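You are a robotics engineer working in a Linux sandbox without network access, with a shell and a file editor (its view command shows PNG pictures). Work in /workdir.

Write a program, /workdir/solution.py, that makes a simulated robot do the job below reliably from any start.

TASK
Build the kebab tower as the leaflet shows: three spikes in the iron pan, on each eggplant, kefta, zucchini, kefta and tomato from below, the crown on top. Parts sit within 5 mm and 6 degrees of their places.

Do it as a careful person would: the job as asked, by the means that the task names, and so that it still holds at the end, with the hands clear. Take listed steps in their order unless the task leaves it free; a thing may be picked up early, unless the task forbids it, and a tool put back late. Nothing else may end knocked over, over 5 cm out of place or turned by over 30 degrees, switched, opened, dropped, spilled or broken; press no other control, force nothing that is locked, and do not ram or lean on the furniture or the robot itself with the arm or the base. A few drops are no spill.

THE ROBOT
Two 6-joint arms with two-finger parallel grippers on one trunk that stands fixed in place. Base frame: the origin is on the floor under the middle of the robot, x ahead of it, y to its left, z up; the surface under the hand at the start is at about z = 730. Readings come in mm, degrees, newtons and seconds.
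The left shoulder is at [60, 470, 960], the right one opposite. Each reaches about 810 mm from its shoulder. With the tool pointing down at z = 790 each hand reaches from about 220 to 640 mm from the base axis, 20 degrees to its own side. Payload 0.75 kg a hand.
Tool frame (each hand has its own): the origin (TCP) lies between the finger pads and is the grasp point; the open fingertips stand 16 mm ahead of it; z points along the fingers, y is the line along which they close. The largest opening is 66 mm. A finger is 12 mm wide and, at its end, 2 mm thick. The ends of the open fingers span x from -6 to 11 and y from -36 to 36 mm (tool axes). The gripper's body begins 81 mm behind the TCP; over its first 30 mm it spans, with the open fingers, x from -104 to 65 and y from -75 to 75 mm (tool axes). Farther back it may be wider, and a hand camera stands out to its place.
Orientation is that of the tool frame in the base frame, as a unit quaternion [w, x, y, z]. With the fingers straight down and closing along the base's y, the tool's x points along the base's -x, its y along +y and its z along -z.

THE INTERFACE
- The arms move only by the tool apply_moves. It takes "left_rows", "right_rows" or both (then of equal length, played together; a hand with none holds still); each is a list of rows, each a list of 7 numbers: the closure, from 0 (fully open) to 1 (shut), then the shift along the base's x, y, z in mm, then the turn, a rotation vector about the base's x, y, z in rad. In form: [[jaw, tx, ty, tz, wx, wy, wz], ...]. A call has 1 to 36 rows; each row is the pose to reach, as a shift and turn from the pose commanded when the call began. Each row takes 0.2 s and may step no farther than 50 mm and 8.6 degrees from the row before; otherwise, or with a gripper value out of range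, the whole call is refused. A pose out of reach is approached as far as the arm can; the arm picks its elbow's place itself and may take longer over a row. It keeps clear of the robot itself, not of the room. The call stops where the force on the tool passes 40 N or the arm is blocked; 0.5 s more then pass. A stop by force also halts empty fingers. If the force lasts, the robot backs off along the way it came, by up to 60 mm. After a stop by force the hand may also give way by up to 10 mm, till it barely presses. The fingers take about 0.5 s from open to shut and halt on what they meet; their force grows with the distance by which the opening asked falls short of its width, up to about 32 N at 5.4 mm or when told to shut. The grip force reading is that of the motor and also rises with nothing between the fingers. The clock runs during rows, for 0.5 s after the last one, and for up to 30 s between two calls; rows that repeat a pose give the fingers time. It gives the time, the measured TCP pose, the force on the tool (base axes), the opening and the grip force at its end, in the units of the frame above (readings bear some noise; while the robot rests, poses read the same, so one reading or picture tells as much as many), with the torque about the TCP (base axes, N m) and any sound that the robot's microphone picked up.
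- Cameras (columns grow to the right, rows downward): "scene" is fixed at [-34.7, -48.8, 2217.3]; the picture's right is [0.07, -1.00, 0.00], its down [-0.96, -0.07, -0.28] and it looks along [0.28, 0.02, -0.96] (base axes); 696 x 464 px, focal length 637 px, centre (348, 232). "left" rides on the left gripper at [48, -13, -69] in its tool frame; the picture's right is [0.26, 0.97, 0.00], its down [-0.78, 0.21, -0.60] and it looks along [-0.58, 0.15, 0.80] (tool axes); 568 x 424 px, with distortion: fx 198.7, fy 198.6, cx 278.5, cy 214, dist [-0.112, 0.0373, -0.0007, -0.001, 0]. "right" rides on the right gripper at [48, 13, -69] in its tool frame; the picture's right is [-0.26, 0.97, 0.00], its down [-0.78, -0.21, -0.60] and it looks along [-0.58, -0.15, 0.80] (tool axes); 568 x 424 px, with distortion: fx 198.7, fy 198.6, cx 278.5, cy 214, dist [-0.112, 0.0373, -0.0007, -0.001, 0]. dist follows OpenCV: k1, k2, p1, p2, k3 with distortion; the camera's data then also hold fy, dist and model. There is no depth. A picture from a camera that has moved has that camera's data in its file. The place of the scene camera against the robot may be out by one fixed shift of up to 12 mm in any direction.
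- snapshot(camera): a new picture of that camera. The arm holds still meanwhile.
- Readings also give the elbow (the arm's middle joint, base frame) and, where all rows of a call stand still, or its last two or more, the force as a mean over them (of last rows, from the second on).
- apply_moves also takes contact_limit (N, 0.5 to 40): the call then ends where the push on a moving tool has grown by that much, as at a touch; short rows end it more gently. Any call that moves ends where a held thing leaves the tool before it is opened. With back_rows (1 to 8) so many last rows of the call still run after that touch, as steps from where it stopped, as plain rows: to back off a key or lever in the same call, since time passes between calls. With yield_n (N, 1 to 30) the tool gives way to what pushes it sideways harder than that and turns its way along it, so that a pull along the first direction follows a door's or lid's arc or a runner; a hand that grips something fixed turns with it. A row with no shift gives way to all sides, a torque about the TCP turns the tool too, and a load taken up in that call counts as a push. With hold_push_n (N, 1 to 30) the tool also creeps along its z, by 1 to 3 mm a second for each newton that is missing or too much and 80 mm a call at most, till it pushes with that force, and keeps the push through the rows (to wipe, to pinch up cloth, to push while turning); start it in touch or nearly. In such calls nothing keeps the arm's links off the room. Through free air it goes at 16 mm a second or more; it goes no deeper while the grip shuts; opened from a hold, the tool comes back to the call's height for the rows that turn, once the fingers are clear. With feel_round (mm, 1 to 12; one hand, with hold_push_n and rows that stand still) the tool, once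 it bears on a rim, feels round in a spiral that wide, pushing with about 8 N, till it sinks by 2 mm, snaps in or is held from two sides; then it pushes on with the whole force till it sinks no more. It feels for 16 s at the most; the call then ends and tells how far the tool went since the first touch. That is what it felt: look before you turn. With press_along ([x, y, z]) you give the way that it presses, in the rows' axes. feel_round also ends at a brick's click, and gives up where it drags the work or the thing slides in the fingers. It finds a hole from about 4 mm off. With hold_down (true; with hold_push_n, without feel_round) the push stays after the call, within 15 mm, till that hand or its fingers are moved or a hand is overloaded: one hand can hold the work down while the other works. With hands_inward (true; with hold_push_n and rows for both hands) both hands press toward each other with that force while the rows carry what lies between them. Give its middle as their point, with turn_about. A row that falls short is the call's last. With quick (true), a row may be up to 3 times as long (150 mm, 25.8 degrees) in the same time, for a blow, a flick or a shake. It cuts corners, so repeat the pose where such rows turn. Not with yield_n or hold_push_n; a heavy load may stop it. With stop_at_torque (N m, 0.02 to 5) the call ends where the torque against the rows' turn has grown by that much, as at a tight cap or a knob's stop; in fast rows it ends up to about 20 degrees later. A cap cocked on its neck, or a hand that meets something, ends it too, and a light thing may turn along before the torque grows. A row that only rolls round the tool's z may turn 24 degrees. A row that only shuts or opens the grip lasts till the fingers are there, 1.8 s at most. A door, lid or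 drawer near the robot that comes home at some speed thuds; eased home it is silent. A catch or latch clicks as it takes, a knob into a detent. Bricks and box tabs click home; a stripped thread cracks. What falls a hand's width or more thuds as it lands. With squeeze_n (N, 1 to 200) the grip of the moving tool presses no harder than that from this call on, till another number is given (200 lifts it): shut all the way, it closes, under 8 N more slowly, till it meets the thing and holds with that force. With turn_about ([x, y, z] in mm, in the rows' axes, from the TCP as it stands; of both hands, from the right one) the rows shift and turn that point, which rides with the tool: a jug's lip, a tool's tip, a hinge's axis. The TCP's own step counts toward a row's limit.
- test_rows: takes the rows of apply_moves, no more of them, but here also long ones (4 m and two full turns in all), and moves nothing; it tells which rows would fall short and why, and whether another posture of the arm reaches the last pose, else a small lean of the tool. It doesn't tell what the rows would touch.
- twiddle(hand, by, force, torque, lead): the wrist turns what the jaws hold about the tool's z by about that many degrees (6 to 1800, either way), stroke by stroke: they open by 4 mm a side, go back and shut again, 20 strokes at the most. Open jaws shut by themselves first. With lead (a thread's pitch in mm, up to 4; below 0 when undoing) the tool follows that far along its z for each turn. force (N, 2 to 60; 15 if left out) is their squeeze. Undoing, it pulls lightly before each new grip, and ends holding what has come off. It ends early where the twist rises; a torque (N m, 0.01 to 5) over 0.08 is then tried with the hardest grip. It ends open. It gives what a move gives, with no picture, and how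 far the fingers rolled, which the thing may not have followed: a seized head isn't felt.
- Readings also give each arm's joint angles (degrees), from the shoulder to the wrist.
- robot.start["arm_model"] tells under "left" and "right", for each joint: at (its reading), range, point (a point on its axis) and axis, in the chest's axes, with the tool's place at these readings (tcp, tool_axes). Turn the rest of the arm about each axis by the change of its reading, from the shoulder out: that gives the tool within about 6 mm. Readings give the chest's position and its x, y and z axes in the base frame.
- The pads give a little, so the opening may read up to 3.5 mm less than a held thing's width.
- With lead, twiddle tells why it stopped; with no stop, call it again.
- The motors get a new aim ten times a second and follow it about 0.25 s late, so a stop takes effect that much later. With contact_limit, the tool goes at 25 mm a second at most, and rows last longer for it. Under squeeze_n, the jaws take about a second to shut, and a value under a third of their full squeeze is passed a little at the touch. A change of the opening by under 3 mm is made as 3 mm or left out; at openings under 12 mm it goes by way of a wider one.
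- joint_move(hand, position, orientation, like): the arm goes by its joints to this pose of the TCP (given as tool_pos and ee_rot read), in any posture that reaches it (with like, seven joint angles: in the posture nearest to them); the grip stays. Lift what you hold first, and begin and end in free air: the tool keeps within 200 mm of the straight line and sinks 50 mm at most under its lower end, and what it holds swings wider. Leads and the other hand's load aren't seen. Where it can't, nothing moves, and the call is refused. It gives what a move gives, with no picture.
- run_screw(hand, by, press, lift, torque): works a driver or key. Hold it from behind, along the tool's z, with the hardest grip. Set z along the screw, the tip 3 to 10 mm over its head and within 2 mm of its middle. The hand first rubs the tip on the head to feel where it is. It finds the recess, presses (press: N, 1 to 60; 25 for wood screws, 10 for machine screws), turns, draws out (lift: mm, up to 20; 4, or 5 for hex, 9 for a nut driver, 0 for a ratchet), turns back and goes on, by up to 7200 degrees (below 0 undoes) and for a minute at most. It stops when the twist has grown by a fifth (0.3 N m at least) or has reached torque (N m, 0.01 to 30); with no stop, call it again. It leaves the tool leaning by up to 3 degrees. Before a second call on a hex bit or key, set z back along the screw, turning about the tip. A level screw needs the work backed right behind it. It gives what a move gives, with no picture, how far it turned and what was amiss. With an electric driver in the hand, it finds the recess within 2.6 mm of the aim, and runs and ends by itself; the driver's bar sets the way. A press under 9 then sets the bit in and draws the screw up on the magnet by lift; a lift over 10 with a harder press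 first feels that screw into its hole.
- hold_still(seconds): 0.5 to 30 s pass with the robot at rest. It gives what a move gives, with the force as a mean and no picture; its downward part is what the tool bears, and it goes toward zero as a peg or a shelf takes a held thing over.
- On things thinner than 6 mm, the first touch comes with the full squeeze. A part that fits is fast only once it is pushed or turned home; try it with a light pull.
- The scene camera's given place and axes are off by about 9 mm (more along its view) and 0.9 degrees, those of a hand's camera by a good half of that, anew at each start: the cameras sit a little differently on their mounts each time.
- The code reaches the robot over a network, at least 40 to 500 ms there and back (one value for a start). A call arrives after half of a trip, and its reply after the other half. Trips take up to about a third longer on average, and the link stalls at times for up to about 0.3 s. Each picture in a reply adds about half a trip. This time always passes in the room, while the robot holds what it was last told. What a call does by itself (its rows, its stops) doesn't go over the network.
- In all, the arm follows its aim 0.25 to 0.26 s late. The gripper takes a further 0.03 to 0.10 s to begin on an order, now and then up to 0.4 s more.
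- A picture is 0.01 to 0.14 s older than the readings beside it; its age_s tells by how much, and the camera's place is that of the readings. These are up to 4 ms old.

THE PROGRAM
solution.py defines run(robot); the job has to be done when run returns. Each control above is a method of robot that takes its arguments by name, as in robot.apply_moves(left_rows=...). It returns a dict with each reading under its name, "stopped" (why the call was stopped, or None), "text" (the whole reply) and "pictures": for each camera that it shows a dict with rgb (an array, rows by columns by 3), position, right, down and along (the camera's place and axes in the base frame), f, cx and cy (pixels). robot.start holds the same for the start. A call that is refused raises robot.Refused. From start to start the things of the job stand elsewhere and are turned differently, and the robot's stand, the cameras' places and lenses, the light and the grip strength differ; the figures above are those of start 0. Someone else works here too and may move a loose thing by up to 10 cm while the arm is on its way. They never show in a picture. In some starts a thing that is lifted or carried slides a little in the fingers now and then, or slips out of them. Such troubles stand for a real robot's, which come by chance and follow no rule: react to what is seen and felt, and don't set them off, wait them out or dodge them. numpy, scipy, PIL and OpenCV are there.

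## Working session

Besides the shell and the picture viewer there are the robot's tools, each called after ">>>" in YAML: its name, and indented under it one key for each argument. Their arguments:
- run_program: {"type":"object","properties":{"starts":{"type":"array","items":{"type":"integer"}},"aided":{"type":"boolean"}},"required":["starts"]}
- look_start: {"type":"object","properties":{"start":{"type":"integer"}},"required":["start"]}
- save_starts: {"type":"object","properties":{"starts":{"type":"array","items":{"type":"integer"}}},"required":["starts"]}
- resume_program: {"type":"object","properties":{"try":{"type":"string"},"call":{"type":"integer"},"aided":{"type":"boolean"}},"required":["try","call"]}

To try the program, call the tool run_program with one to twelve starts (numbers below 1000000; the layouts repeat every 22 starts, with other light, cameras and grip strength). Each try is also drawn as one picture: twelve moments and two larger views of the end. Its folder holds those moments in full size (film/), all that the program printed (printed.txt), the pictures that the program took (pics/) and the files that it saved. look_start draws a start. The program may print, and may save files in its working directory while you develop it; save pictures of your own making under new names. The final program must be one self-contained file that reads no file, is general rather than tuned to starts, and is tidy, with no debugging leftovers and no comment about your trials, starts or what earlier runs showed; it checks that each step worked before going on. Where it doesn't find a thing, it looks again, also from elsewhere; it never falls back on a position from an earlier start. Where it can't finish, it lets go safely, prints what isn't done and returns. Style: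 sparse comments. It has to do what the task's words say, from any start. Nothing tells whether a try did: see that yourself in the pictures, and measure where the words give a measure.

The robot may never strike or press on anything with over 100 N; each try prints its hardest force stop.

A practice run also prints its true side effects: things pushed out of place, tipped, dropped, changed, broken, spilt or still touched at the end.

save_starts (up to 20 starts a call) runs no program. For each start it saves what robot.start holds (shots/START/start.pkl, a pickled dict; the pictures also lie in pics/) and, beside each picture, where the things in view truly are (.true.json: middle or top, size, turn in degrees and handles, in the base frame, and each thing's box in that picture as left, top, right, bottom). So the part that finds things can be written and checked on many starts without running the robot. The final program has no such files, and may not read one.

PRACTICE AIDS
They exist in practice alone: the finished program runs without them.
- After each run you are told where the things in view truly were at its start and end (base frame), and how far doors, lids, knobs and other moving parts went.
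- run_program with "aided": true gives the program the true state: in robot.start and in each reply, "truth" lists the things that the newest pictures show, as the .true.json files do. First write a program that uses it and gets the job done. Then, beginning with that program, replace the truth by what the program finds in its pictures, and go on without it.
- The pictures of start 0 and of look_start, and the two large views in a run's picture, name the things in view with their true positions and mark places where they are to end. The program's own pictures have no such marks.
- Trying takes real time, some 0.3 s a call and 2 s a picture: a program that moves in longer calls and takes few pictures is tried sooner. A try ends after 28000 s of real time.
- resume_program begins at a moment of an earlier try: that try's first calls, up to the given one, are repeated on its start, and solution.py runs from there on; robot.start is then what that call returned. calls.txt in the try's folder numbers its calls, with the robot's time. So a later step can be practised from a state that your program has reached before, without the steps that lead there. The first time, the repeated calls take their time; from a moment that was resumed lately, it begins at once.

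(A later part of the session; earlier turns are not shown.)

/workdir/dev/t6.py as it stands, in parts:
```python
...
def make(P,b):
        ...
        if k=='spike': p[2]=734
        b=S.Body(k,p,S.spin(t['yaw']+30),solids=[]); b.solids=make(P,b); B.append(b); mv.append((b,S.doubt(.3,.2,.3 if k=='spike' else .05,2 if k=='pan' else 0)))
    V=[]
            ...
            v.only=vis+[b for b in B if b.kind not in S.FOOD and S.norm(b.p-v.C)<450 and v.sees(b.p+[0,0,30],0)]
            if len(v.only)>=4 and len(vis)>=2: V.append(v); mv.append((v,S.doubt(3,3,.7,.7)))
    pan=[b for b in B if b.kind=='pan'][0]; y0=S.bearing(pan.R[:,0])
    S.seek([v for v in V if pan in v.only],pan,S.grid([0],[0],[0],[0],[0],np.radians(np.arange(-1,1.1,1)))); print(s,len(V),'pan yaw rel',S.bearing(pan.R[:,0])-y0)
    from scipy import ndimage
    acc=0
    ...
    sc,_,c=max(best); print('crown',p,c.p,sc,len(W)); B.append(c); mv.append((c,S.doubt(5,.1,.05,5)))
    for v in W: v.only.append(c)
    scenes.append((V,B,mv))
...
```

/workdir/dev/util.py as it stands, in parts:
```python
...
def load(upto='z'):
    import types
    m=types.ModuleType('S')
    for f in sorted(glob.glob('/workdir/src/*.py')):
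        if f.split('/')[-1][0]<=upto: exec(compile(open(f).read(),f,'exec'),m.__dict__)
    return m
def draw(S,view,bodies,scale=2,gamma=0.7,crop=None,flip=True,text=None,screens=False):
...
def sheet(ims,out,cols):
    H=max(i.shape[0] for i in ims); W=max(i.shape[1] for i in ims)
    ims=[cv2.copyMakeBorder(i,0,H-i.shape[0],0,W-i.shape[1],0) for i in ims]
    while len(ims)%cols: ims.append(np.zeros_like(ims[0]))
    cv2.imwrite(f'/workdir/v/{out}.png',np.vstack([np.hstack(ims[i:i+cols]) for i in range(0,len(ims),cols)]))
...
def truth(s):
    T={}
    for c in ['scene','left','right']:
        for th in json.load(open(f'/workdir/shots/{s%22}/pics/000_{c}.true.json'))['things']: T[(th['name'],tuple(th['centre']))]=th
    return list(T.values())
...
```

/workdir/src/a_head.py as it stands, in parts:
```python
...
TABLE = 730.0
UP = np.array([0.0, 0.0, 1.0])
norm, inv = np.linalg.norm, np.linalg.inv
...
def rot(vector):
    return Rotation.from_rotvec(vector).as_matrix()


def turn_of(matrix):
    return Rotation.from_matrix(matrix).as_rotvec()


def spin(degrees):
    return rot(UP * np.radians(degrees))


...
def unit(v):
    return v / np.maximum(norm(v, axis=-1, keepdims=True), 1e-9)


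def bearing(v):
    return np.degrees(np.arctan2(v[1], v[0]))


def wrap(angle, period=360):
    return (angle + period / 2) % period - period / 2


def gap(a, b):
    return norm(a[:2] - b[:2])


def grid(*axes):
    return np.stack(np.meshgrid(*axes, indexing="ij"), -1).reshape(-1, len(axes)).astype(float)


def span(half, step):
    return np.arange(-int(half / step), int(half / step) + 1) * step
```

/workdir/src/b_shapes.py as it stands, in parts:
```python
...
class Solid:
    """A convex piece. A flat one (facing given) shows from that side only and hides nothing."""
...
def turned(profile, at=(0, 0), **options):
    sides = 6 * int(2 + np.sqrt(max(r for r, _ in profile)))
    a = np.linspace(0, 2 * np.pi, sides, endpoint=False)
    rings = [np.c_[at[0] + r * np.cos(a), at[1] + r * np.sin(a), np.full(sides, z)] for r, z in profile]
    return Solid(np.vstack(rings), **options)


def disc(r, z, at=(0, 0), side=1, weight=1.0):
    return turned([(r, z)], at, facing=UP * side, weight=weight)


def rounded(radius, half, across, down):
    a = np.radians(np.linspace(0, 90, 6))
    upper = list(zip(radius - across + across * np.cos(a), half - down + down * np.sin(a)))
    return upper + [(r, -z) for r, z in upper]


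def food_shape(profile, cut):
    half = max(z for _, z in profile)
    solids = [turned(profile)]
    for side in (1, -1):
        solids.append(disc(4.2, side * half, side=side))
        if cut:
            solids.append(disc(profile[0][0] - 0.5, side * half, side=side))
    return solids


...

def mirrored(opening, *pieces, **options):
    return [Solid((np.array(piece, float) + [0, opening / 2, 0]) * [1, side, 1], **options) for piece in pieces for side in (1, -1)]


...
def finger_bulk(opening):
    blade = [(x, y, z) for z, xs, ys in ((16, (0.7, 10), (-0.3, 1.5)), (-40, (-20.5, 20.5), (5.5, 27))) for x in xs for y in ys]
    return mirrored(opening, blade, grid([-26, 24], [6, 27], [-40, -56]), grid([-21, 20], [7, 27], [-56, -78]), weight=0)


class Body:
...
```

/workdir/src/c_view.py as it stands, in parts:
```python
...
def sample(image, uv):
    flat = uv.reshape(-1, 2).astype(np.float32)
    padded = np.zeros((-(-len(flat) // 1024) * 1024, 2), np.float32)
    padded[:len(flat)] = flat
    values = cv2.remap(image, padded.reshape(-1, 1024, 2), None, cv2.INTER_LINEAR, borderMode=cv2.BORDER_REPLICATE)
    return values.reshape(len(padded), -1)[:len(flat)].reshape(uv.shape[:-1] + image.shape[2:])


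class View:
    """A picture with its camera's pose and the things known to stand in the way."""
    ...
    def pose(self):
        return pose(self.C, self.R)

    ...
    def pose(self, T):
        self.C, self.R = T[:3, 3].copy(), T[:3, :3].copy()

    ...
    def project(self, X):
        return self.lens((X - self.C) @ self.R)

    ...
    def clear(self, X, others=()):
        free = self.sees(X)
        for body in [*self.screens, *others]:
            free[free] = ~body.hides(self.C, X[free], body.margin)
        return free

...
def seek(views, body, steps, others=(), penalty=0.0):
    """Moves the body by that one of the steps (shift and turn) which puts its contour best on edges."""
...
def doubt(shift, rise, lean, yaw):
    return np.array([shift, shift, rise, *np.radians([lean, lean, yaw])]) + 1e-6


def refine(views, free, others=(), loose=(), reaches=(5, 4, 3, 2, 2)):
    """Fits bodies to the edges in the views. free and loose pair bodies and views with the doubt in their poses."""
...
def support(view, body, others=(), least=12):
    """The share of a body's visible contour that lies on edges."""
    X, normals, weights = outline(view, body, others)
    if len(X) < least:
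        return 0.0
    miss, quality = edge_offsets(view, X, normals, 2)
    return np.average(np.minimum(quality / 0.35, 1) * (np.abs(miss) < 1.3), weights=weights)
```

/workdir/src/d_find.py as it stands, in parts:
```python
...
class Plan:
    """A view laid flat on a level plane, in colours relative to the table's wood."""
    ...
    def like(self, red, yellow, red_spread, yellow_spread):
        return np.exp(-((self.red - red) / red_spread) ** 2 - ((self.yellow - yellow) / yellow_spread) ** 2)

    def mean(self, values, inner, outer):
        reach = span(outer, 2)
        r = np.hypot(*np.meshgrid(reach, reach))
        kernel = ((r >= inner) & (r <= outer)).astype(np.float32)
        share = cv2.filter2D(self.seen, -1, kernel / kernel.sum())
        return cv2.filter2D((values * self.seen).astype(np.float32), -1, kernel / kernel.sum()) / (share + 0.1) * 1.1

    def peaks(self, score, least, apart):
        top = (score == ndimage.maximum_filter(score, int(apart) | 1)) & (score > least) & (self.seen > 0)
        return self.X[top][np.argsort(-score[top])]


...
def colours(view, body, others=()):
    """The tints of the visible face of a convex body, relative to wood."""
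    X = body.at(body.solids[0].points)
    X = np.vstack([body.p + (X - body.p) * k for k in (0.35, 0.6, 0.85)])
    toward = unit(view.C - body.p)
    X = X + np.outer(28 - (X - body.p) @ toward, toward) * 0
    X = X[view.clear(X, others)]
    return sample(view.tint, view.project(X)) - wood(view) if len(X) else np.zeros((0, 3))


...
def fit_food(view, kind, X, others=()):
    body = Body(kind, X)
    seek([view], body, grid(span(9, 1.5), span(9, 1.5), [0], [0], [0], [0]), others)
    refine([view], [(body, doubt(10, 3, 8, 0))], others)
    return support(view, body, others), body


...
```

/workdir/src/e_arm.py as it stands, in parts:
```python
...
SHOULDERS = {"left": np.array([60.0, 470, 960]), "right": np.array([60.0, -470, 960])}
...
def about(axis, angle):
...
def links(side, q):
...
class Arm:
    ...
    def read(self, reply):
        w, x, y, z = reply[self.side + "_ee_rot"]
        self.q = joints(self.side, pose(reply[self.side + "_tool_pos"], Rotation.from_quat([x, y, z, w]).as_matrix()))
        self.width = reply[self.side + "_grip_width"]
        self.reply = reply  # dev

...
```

View /workdir/v/m1.png

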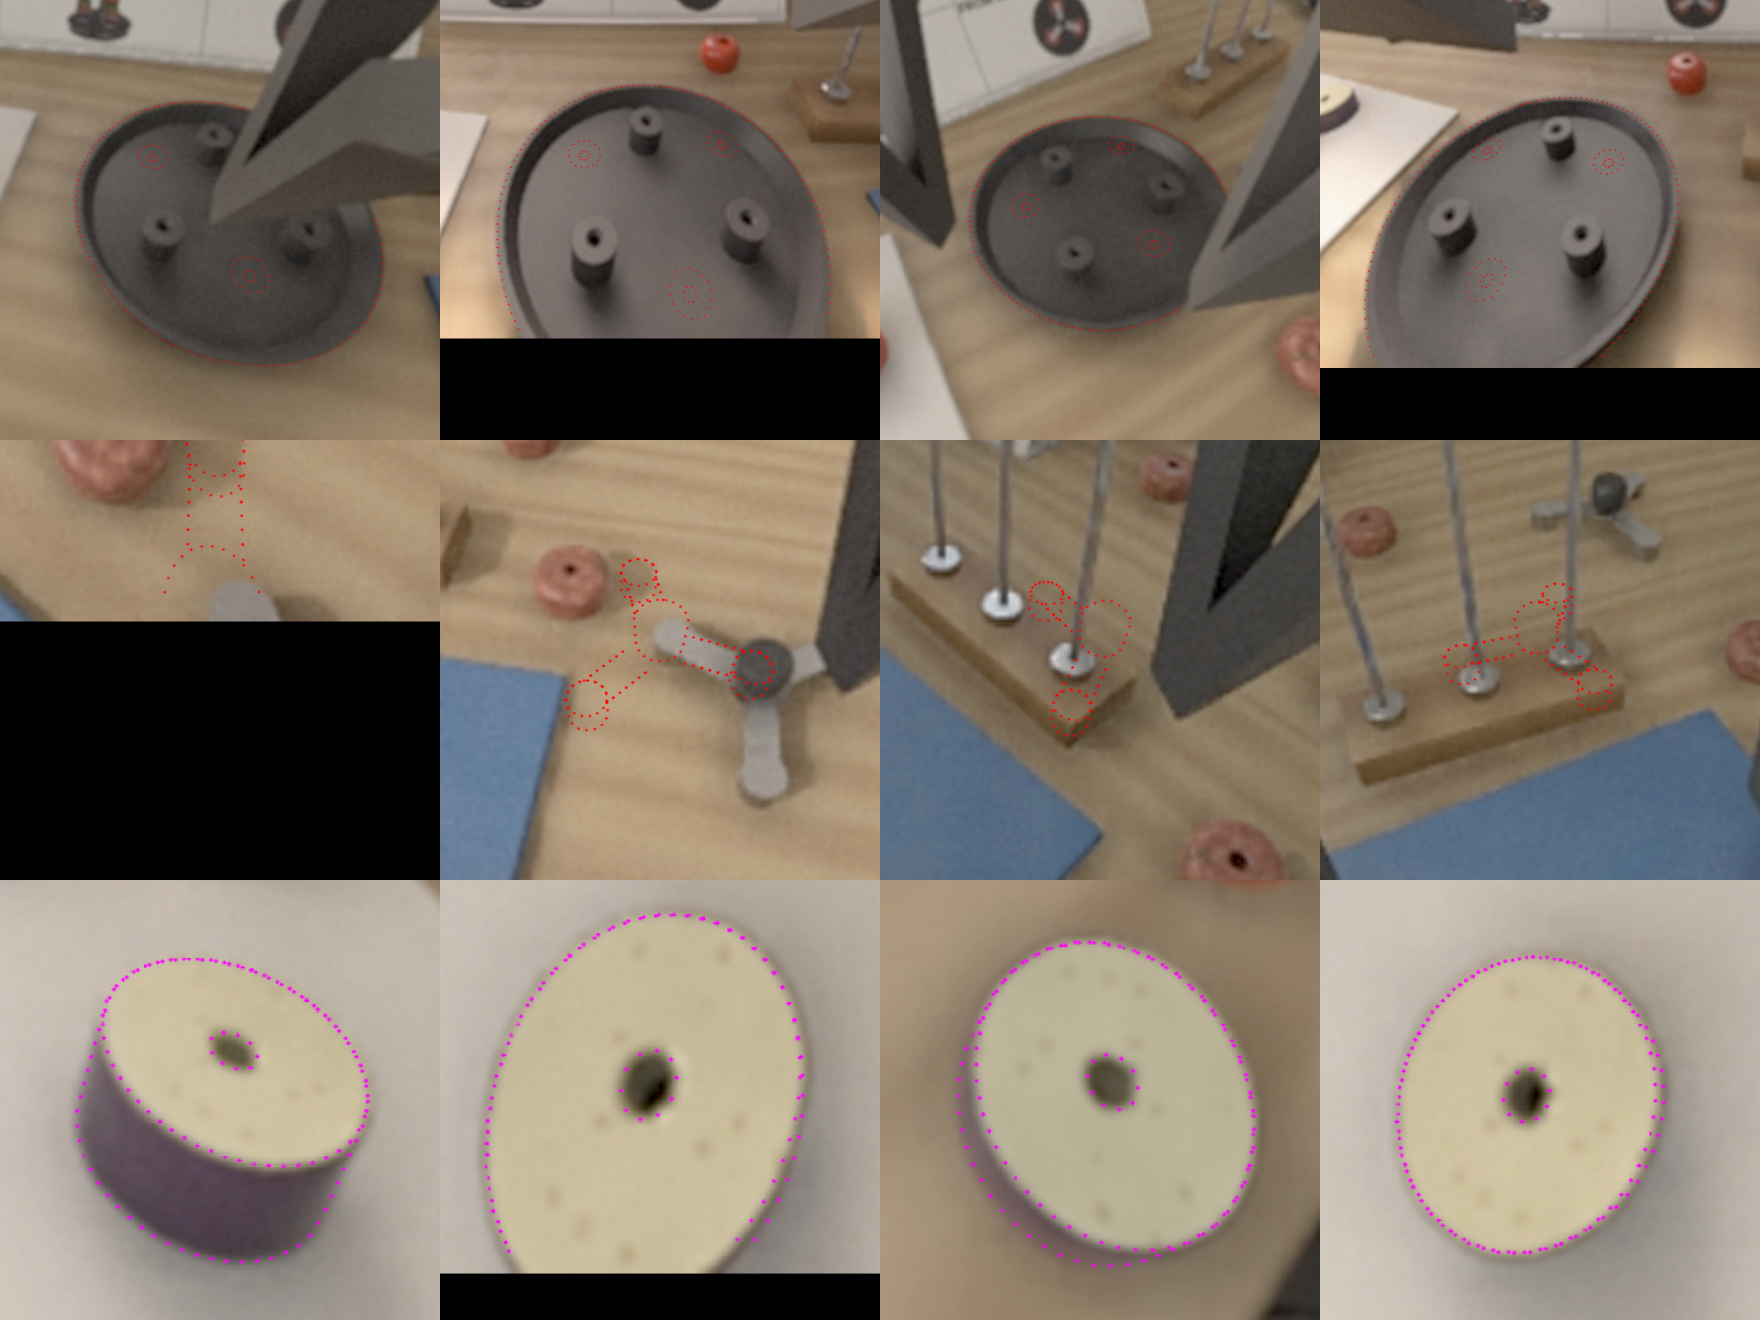

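```bash
cd /workdir && python3 - <<'EOF'
p='/workdir/src/b_shapes.py'; s=open(p).read()
old=s[s.index("def food_shape"):s.index("def mirrored")]
new='''def food_shape(profile, cut=0.0):
    half = max(z for _, z in profile)
    holes = [disc(4.1, side * (half if cut else half - 0.6), side=side) for side in (1, -1)]
    return [turned(profile), *holes, *(disc(cut, side * half, side=side) for side in (1, -1) if cut)]


def crown_shape():
    solids = [turned([(11, 16), (13.5, 34), (9.5, 39)])]
    for corner in CORNERS:
        along = unit(corner)
        solids += [turned([(10, 0), (10, CUP)], corner, weight=0.3), disc(10, CUP, corner)]
        solids += [Solid(np.outer([16, 42], along) + side * np.cross(UP, along) + CUP * UP, hides=False, weight=0.5) for side in (8, -8)]
    return solids


FOOD = {"eggplant": (23, 11), "zucchini": (19.7, 10), "kefta": (21.8, 12), "tomato": (18.7, 15)}
LAYERS = ["eggplant", "kefta", "zucchini", "kefta", "tomato"]
SOCKET, SPIKE, STUB, COLLAR, CUP, KNOB = 30.0, 172.0, 22.0, 29.0, 15.0, 32.0
CORNERS = np.array([spin(a) @ [50, 0, 0] for a in (0, 120, 240)])

SHAPES = {
    "eggplant": food_shape([(22.6, -11), (22.6, 11)], 22.5),
    "zucchini": food_shape([(19.4, -9.9), (19.4, 9.9)], 19.2),
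    "kefta": food_shape(rounded(21.8, 12, 8, 7)),
    "tomato": food_shape(rounded(18.7, 15, 12, 10)),
    "spike": [turned([(2.8, COLLAR), (2.8, 160), (1, SPIKE)]), turned([(11, STUB), (11, COLLAR)], weight=0.3),
              disc(11, COLLAR), turned([(2.8, 0), (2.8, STUB)])],
    "pan": [turned([(89, 0), (95.5, 20.8)], hides=False), *(disc(10, SOCKET, c) for c in CORNERS),
            *(disc(3.3, SOCKET - 1.5, c, weight=3) for c in CORNERS)],
    "crown": crown_shape(),
}


'''
s=s.replace(old,new); open(p,'w').write(s)

p='/workdir/src/d_find.py'; s=open(p).read()
s=s.replace('''    toward = unit(view.C - body.p)
    X = X + np.outer(28 - (X - body.p) @ toward, toward) * 0
''','')
s=s.replace('''    def mean(self, values''','''    def grey(self):
        return self.like(-0.18, -0.28, 0.16, 0.17)

    def mean(self, values''')
s+='''

def slides(half, step):
    return grid(span(half, step), span(half, step), [0], [0], [0], [0])


def agreement(views, body, others=()):
    """The mean support in the better half of the views that show the body."""
    scores = sorted(filter(None, (support(view, body, others) for view in views)))
    return np.mean(scores[len(scores) // 2:]) if scores else 0.0


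def nearest(views, point, count=4):
    return sorted((v for v in views if v.clear(point[None])[0]), key=lambda v: norm(v.C - point))[:count]


def blobs(views, height, mark, inner, outer, least):
    """Places where the views agree on a round patch with a different surround."""
    total, count = 0, 0.3
    for view in views:
        plan = Plan(view, height)
        close = plan.seen * np.minimum(1, (300 / norm(plan.X - view.C, axis=-1)) ** 4)
        total, count = total + close * (plan.mean(mark(plan), 0, inner) - plan.mean(mark(plan), *outer)), count + close
    plan.seen = count - 0.3
    return plan.peaks(total / count, least, inner * 1.5)


def find_pan(views):
    fits = []
    for X in blobs(views, 20, lambda plan: plan.grey() * (plan.light < -0.15), 85, (104, 124), 0.2)[:3]:
        pan, seeing = Body("pan", X - 20 * UP, solids=SHAPES["pan"][:1]), nearest(views, X)
        seek(seeing, pan, slides(21, 1.5))
        refine(seeing, [(pan, doubt(10, 2, 2, 0))])
        fits.append((agreement(seeing, pan), pan))
    score, pan = max(fits, key=lambda fit: fit[0], default=(0, None))
    return pan if score > 0.6 else None


def turn_pan(views, pan):
    """Turns the pan so that its sockets lie on the dark holes in the views."""
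    yaws, score = np.arange(0, 120, 0.5), 0
    holes = about(2, np.radians(yaws))[:, None] @ (CORNERS + (SOCKET - 1.5) * UP)[..., None]
    rim = np.array([spin(a) @ [7, 0, 1.5] for a in range(0, 360, 30)])
    for view in views:
        here = Body("pan", pan.p, solids=SHAPES["pan"][:1])
        refine([view], [(here, doubt(4, 2, 0.5, 0))])
        X = here.p + holes[..., 0]
        dip = np.percentile(sample(view.tint, view.project(X[..., None, :] + rim))[..., 2], 25, axis=-1)
        dip -= sample(view.tint, view.project(X))[..., 2]
        score = score + (np.clip(dip, -0.1, 0.5) * view.clear(X.reshape(-1, 3)).reshape(dip.shape)).sum(1)
    return Body("pan", [*pan.p[:2], TABLE], spin(yaws[np.argmax(ndimage.gaussian_filter1d(score, 2, mode="wrap"))]))


def find_spikes(views, others=()):
    """Spikes that stand in the rack."""
    found = []
    for X in blobs(views, COLLAR + 4, Plan.grey, 10, (15, 22), 0.12)[:12]:
        spike = Body("spike", X - COLLAR * UP, solids=SHAPES["spike"][:3])
        seeing = nearest(views, X, 3)
        seek(seeing, spike, slides(7, 0.7), others)
        refine(seeing, [(spike, doubt(5, 1, 1, 0))], others, [(v, doubt(1, 1, 0.3, 0.3)) for v in seeing[1:]], (3, 2, 2))
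        rod = Body("spike", spike.p, spike.R, SHAPES["spike"][:1])
        spike.score = agreement(seeing, rod, others)
        if spike.score > 0.5 and all(gap(spike.p, other.p) > 30 for other in found):
            found.append(spike)
    return sorted(found, key=lambda spike: -spike.score)[:3]


def find_crown(views):
    fits = []
    for X in blobs(views, KNOB - 4, lambda plan: plan.grey() * (plan.light < -0.4), 12, (22, 34), 0.12)[:6]:
        seeing = nearest(views, X, 3)
        for yaw in range(0, 120, 10):
            crown = Body("crown", [*X[:2], TABLE], spin(yaw))
            fits.append((seek(seeing, crown, slides(12, 2)), crown, seeing))
    fits = sorted(fits, key=lambda fit: -fit[0])[:3]
    for _, crown, seeing in fits:
        refine(seeing, [(crown, doubt(5, 1.5, 1, 8))])
        crown.score = agreement(seeing, crown)
    return max((crown for _, crown, _ in fits if crown.score > 0.5), key=lambda crown: crown.score, default=None)
'''
s=s.replace("seek([view], body, grid(span(9, 1.5), span(9, 1.5), [0], [0], [0], [0]), others)","seek([view], body, slides(9, 1.5), others)")
open(p,'w').write(s)
EOF
cat > dev/t7.py <<'EOF'
from util import *
S=load(); ref=pickle.load(open('dev/ref.pkl','rb')); ims=[]; out={}
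for s in (0,1,2,4,10,13):
    V=[]
    for h in ('left','right'):
        for q,T,p in ref[s,h]['V'][:11]:
            v=S.View(p); v.pose=T; H=T@S.inv(ref[s,h]['M']); v.screens=[S.Body('hand',H[:3,3],H[:3,:3],S.finger_bulk(66),1.5)]; V.append(v)
    T=truth(s); t=time.time(); pan=S.find_pan(V); pan=S.turn_pan(S.nearest(V,pan.p,8),pan); tp=[x for x in T if 'pan' in x['name']][0]
    print(s,'pan',pan.p-tp['centre'],S.wrap(S.bearing(pan.R[:,0])-tp['yaw'],120),round(time.time()-t,1)); t=time.time()
    sp=S.find_spikes(V); print('  spikes',[(min((k.p-x['centre'] for x in T if 'spike' in x['name']),key=lambda d:abs(d[:2]).sum()),round(k.score,2)) for k in sp],round(time.time()-t,1)); t=time.time()
    c=S.find_crown(V); print('  crown',c and (c.p,c.score),round(time.time()-t,1)); out[s]=c and c.pose
    for b in [pan,sp[0]]+([c] if c else []):
        v=S.nearest(V,b.p+[0,0,30])[0]; ims.append(cv2.resize(draw(S,v,[b],4,.6,crop=(b.p+[0,0,50*(b.kind=='spike')],{'pan':100,'spike':80,'crown':55}[b.kind])),(290,290),interpolation=cv2.INTER_AREA))
sheet(ims,'m1',6); pickle.dump(out,open('dev/crowns.pkl','wb'))
EOF
python3 dev/t7.py
```

```text
0 pan [  0.64   1.37 -15.  ] -30.5 1.7
  spikes [(array([  1.44,   2.05, -85.85]), np.float64(0.86)), (array([  0.57,   2.27, -86.07]), np.float64(0.85)), (array([  0.51,   1.49, -84.81]), np.float64(0.82))] 1.7
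  crown (array([ 636.65, -428.02,  732.2 ]), np.float64(0.7916643833351626)) 2.7
1 pan [ -0.35   0.4  -15.  ] -30.5 1.0
  spikes [(array([ -1.34,   0.44, -85.68]), np.float64(0.9)), (array([ -0.65,   0.79, -85.55]), np.float64(0.9)), (array([  0.54,   1.9 , -85.64]), np.float64(0.84))] 1.1
  crown (array([ 633.01, -474.71,  730.26]), np.float64(0.7338000259357252)) 2.1
2 pan [  0.35   0.31 -15.  ] -29.5 1.1
  spikes [(array([ -0.46,   1.64, -85.55]), np.float64(0.92)), (array([ -7.4 , -54.21, -86.04]), np.float64(0.91)), (array([ -1.37,   1.05, -85.82]), np.float64(0.82))] 1.1
  crown (array([ 596.08, -416.62,  731.93]), np.float64(0.8088311541752258)) 2.0
4 pan [  0.13   0.61 -15.  ] -29.5 1.1
  spikes [(array([  0.64,   0.93, -85.81]), np.float64(0.9)), (array([ -0.18,   0.94, -85.58]), np.float64(0.89)), (array([  0.7 ,   0.38, -85.67]), np.float64(0.86))] 1.1
  crown (array([ 481.43, -463.48,  730.42]), np.float64(0.7906828826471584)) 2.1
10 pan [  0.03  -1.16 -15.  ] -29.5 1.6
  spikes [(array([ -0.76,   1.42, -85.24]), np.float64(0.89)), (array([  1.71,  -0.48, -85.41]), np.float64(0.89)), (array([  1.91,  -0.48, -85.84]), np.float64(0.86))] 1.6
  crown (array([ 679.34, -407.2 ,  731.19]), np.float64(0.7298854119049112)) 2.8
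13 pan [ -0.04   0.07 -15.  ] -31.0 1.6
  spikes [(array([  1.83,  -1.6 , -85.82]), np.float64(0.87)), (array([ -0.77,   1.58, -85.78]), np.float64(0.86)), (array([  1.09,  -0.67, -85.07]), np.float64(0.83))] 1.6
  crown (array([ 665.3 , -429.81,  728.57]), np.float64(0.7693128327757401)) 2.6
```

View /workdir/v/m1.png

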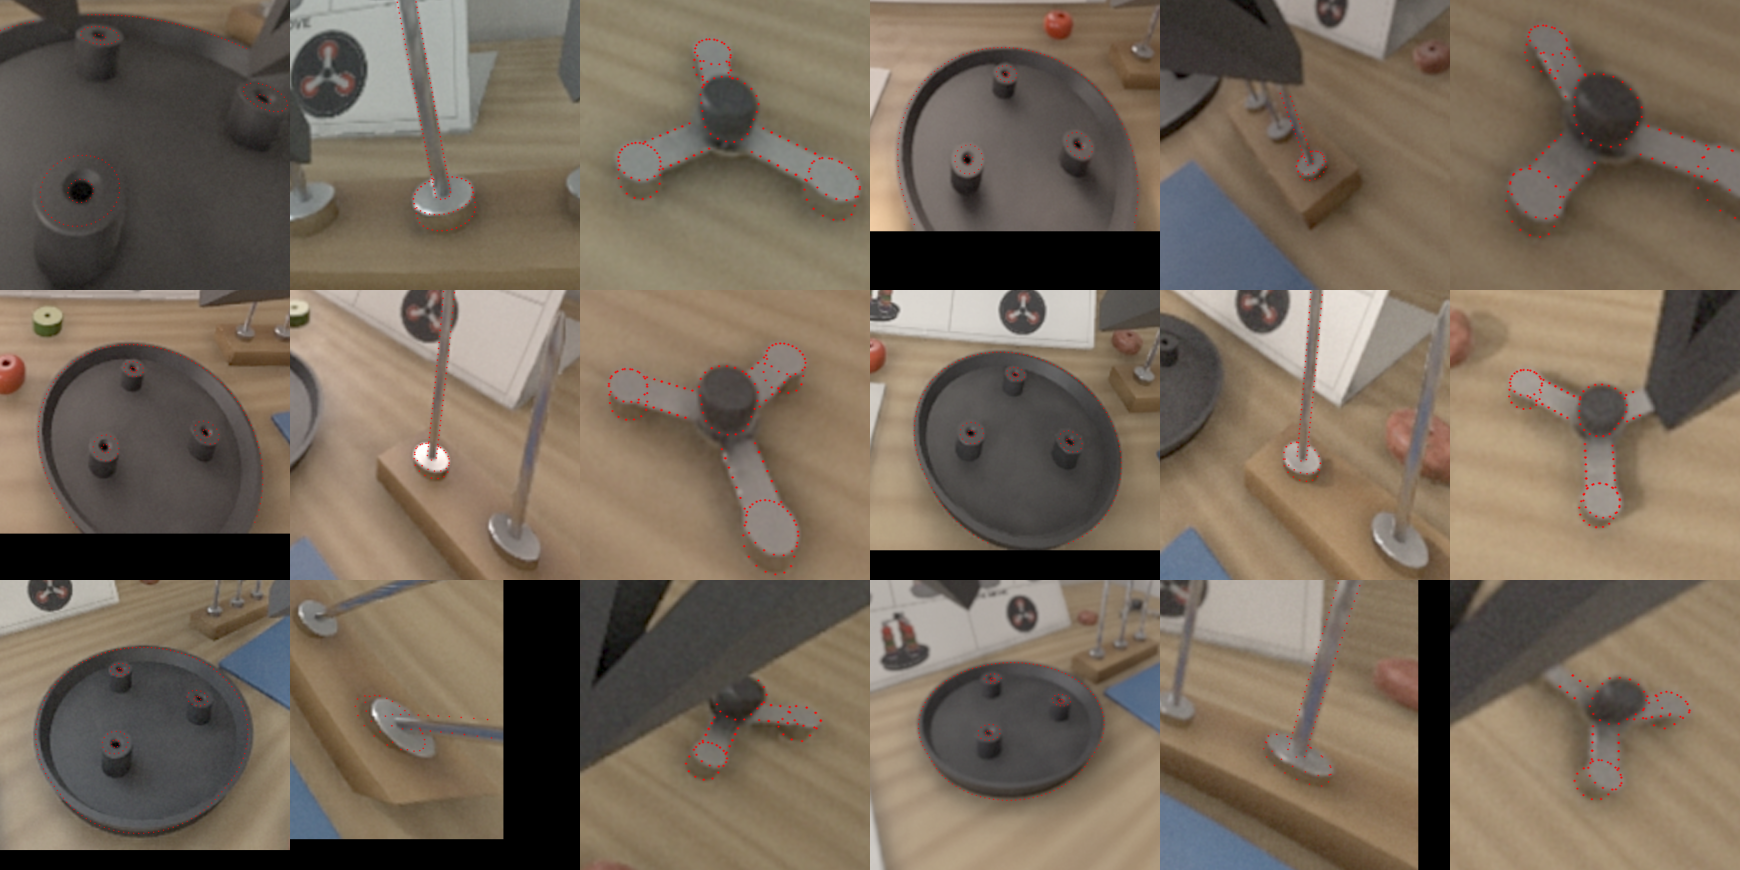

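```bash
cd /workdir && python3 - <<'EOF'
p='dev/t6.py'; s=open(p).read()
s=s.replace("t['yaw']+30","t['yaw']-30").replace("s_R=54","s_R=50").replace("c_R=54","c_R=50").replace("c_h=16","c_h=15").replace("c_w=7","c_w=8")
a=s.index("    from scipy import ndimage"); b=s.index("    for v in W: v.only.append(c)")
s=s[:a]+"""    T=pickle.load(open('dev/crowns.pkl','rb'))[s]; c=S.Body('crown',[*T[:2,3],730],S.spin(S.bearing(T[:3,0])),solids=[]); c.solids=make(P,c); B.append(c); mv.append((c,S.doubt(5,.1,.05,5)))
    W=[v for v in V if S.norm(c.p-v.C)<450 and v.clear(c.p[None]+[0,0,20])[0]]
"""+s[b:]
s=s.replace("if len(v.only)>=4 and len(vis)>=2:","if len(v.only)>=3:")
open(p,'w').write(s)
EOF
python3 dev/t6.py | tail -2
cat > dev/t8.py <<'EOF'
from util import *
from scipy.optimize import least_squares
S=load(); ref=pickle.load(open('dev/ref.pkl','rb')); P,F=pickle.load(open('dev/fit.pkl','rb'))
def torques(h,q):
    T,w,e=S.links(h,q); sh=S.SHOULDERS[h]; up=S.about(2,q[0])@S.about(1,q[1]); lo=up@S.about(1,q[2]); a5=(lo@S.about(2,q[3]))[:,1]
    hand=w+70*T[:3,2]-10*T[:3,0]; g=-S.UP
    tq=lambda ax,o,ms:sum(m*ax@np.cross(p-o,g) for m,p in ms)
    ms=[(.8,hand),(.6,(w+e)/2),(.9,(e+sh)/2*1.0)]
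    return np.array([0,tq(up[:,1],sh,ms)/700,tq(up[:,1],e,ms[:2])/350,tq(lo[:,2],w,ms[:1])/55,tq(a5,w,ms[:1])/55,tq(T[:3,2],w,ms[:1])/8])
keys=sorted({(f[0],f[1]) for f in F})
for mode in ('offs','offs+mount','offs+flex','offs+mount+flex','offs+mount+sign'):
  res=[];X=[]
  for k in keys:
    V=[f for f in F if f[:2]==k and f[4]>=5]; M=ref[k]['M']
    if len(V)<4: continue
    TQ=[torques(k[1],f[2]) for f in V]
    def r(x):
        e=[]
        for f,tq in zip(V,TQ):
            q=f[2]+np.radians(x[:6]+x[12:18]*(np.tanh(tq*8) if 'sign' in mode else tq))
            T=S.links(k[1],q)[0]@S.pose(x[6:9],S.rot(np.radians(x[9:12])))@M
            piv=T[:3,3]+200*T[:3,2]; D=f[3]@S.inv(T)
            e.append(np.r_[(D@np.r_[piv,1])[:3]-piv,np.degrees(S.turn_of(D[:3,:3]))*5])
        return np.r_[np.concatenate(e),x[:6]/3,x[6:9]/(3 if 'mount' in mode else .01),x[9:12]/(.5 if 'mount' in mode else .01),x[12:]/(1 if 'flex' in mode or 'sign' in mode else .001)]
    o=least_squares(r,np.zeros(18),loss='soft_l1'); res.append(o.fun[:-18].reshape(-1,6)); X.append(o.x)
    if mode=='offs+mount+flex': print(k,len(V),o.x,np.abs(res[-1]).mean().round(2))
  e=np.vstack(res); print(mode,'rms',e.std(0)/[1,1,1,5,5,5],'mean x',np.mean(X,0))
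EOF
python3 dev/t8.py
```

```text
reach 2 mean|miss| 0.345 bias 0.126 shift [0.15 0.46]
eggplant_r=22.45(0.87), eggplant_h=10.95(0.05), eggplant_b=-0.06(0.87), eggplant_hole=3.99(0.05), eggplant_cut=0.06(0.87), zucchini_r=19.47(0.07), zucchini_h=9.83(0.06), zucchini_b=0.23(0.08), zucchini_hole=4.04(0.07), zucchini_cut=0.40(0.07), kefta_r=21.67(0.05), kefta_a=7.89(0.36), kefta_d=7.09(0.26), kefta_hole=4.03(0.05), kefta_hz=11.27(0.11), tomato_r=18.48(0.23), tomato_a=11.81(1.50), tomato_d=9.37(1.45), tomato_hole=4.07(0.40), tomato_hz=13.65(1.46), p_r0=88.60(0.07), p_r1=95.42(0.06), p_h=21.28(0.09), s_R=50.00(0.06), s_r=11.64(0.06), s_hole=3.04(0.06), s_hz=28.72(0.10), k_r=2.62(0.03), k_c1=29.24(0.15), k_t=157.70(0.88), k_tr=1.16(0.11), k_cr=10.92(0.05), n_r0=11.97(0.35), n_r1=13.73(0.29), n_z1=31.88(1.01), n_r2=11.53(0.78), n_z2=36.88(0.94), c_h=14.67(0.53), c_R=49.54(0.26), c_r=10.28(0.15), c_w=8.37(0.15)
offs rms [0.98 1.2  0.62 0.19 0.28 0.1 ] mean x [-0.42 -0.1  -0.23  1.03  0.12 -0.73 -0.   -0.   -0.    0.   -0.   -0.   -0.    0.   -0.   -0.    0.    0.  ]
offs+mount rms [0.64 0.95 0.6  0.12 0.12 0.09] mean x [-0.36  0.18 -0.19  1.    0.17 -0.65 -0.84 -0.29 -1.93 -0.   -0.46 -0.01  0.   -0.   -0.   -0.   -0.    0.  ]
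offs+flex rms [0.91 1.14 0.53 0.15 0.22 0.11] mean x [-0.41 -0.22 -0.    1.01  0.03 -0.73 -0.   -0.   -0.   -0.   -0.   -0.   -0.    0.14 -0.19 -0.76  0.2   0.01]
(0, 'left') 19 [-0.06  0.18 -0.38  0.06  0.28 -3.59 -1.12 -0.51 -2.74  0.3  -0.48 -0.06  0.   -0.1   0.1   0.2   0.13 -0.02] 0.39
(0, 'right') 7 [-0.4   0.02 -0.02  0.93  0.39 -0.95 -0.81 -0.17 -1.14 -0.15 -0.51 -0.02 -0.   -0.13 -0.09  0.1   0.01 -0.08] 0.37
(1, 'left') 4 [-1.22 -0.1  -0.08  2.46 -0.69  1.28 -0.7  -1.05 -2.    0.1  -0.28  0.03 -0.    0.37 -0.11 -0.61 -0.05  0.03] 0.4
(1, 'right') 7 [-0.12  0.29 -0.27 -0.1   0.37 -4.04 -0.04  0.16 -2.31 -0.14 -0.45 -0.07  0.   -0.01  0.16 -0.45 -0.03  0.08] 0.48
(2, 'left') 4 [-0.6   0.28 -0.49  1.94  0.56  3.33 -1.84 -0.63 -1.05  0.24 -0.12  0.06 -0.    0.07 -0.05  0.04  0.21 -0.01] 0.31
(2, 'right') 4 [ 0.36  0.37 -0.29 -0.51 -0.09 -1.35 -0.58  1.01 -1.54  0.08 -0.53 -0.03 -0.   -0.34 -0.03 -0.05  0.06  0.05] 0.3
(4, 'right') 7 [ 0.27  0.03 -0.12 -0.56  0.01  0.15 -0.34  0.58 -1.86 -0.08 -0.44  0.   -0.    0.2  -0.12 -0.17 -0.07  0.15] 0.27
(10, 'right') 11 [-0.78 -1.48  1.6   3.39 -1.76  2.16  0.17 -0.41 -1.21 -0.2  -0.56  0.05  0.    0.37 -0.32  0.05 -0.26 -0.07] 0.55
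(13, 'left') 7 [-1.06  0.83 -0.05  4.02  0.74 -1.   -1.17 -0.95 -2.04 -0.11 -0.4  -0.03  0.    0.07 -0.69 -0.72 -0.03  0.16] 0.57
(13, 'right') 11 [-0.05  1.19 -0.36 -1.73  1.79 -2.57 -0.91 -0.36 -1.99 -0.11 -0.5  -0.05 -0.   -0.43 -0.56 -0.29  0.23  0.03] 0.56
offs+mount+flex rms [0.64 0.92 0.51 0.12 0.12 0.08] mean x [-0.37  0.16 -0.05  0.99  0.16 -0.66 -0.73 -0.23 -1.79 -0.01 -0.43 -0.01  0.    0.01 -0.17 -0.19  0.02  0.03]
offs+mount+sign rms [0.61 0.95 0.59 0.11 0.12 0.07] mean x [-0.37  0.15 -0.19  0.98  0.19 -0.65 -0.51 -0.19 -1.75 -0.02 -0.38 -0.01 -0.    0.02 -0.02 -0.1  -0.07  0.12]
```

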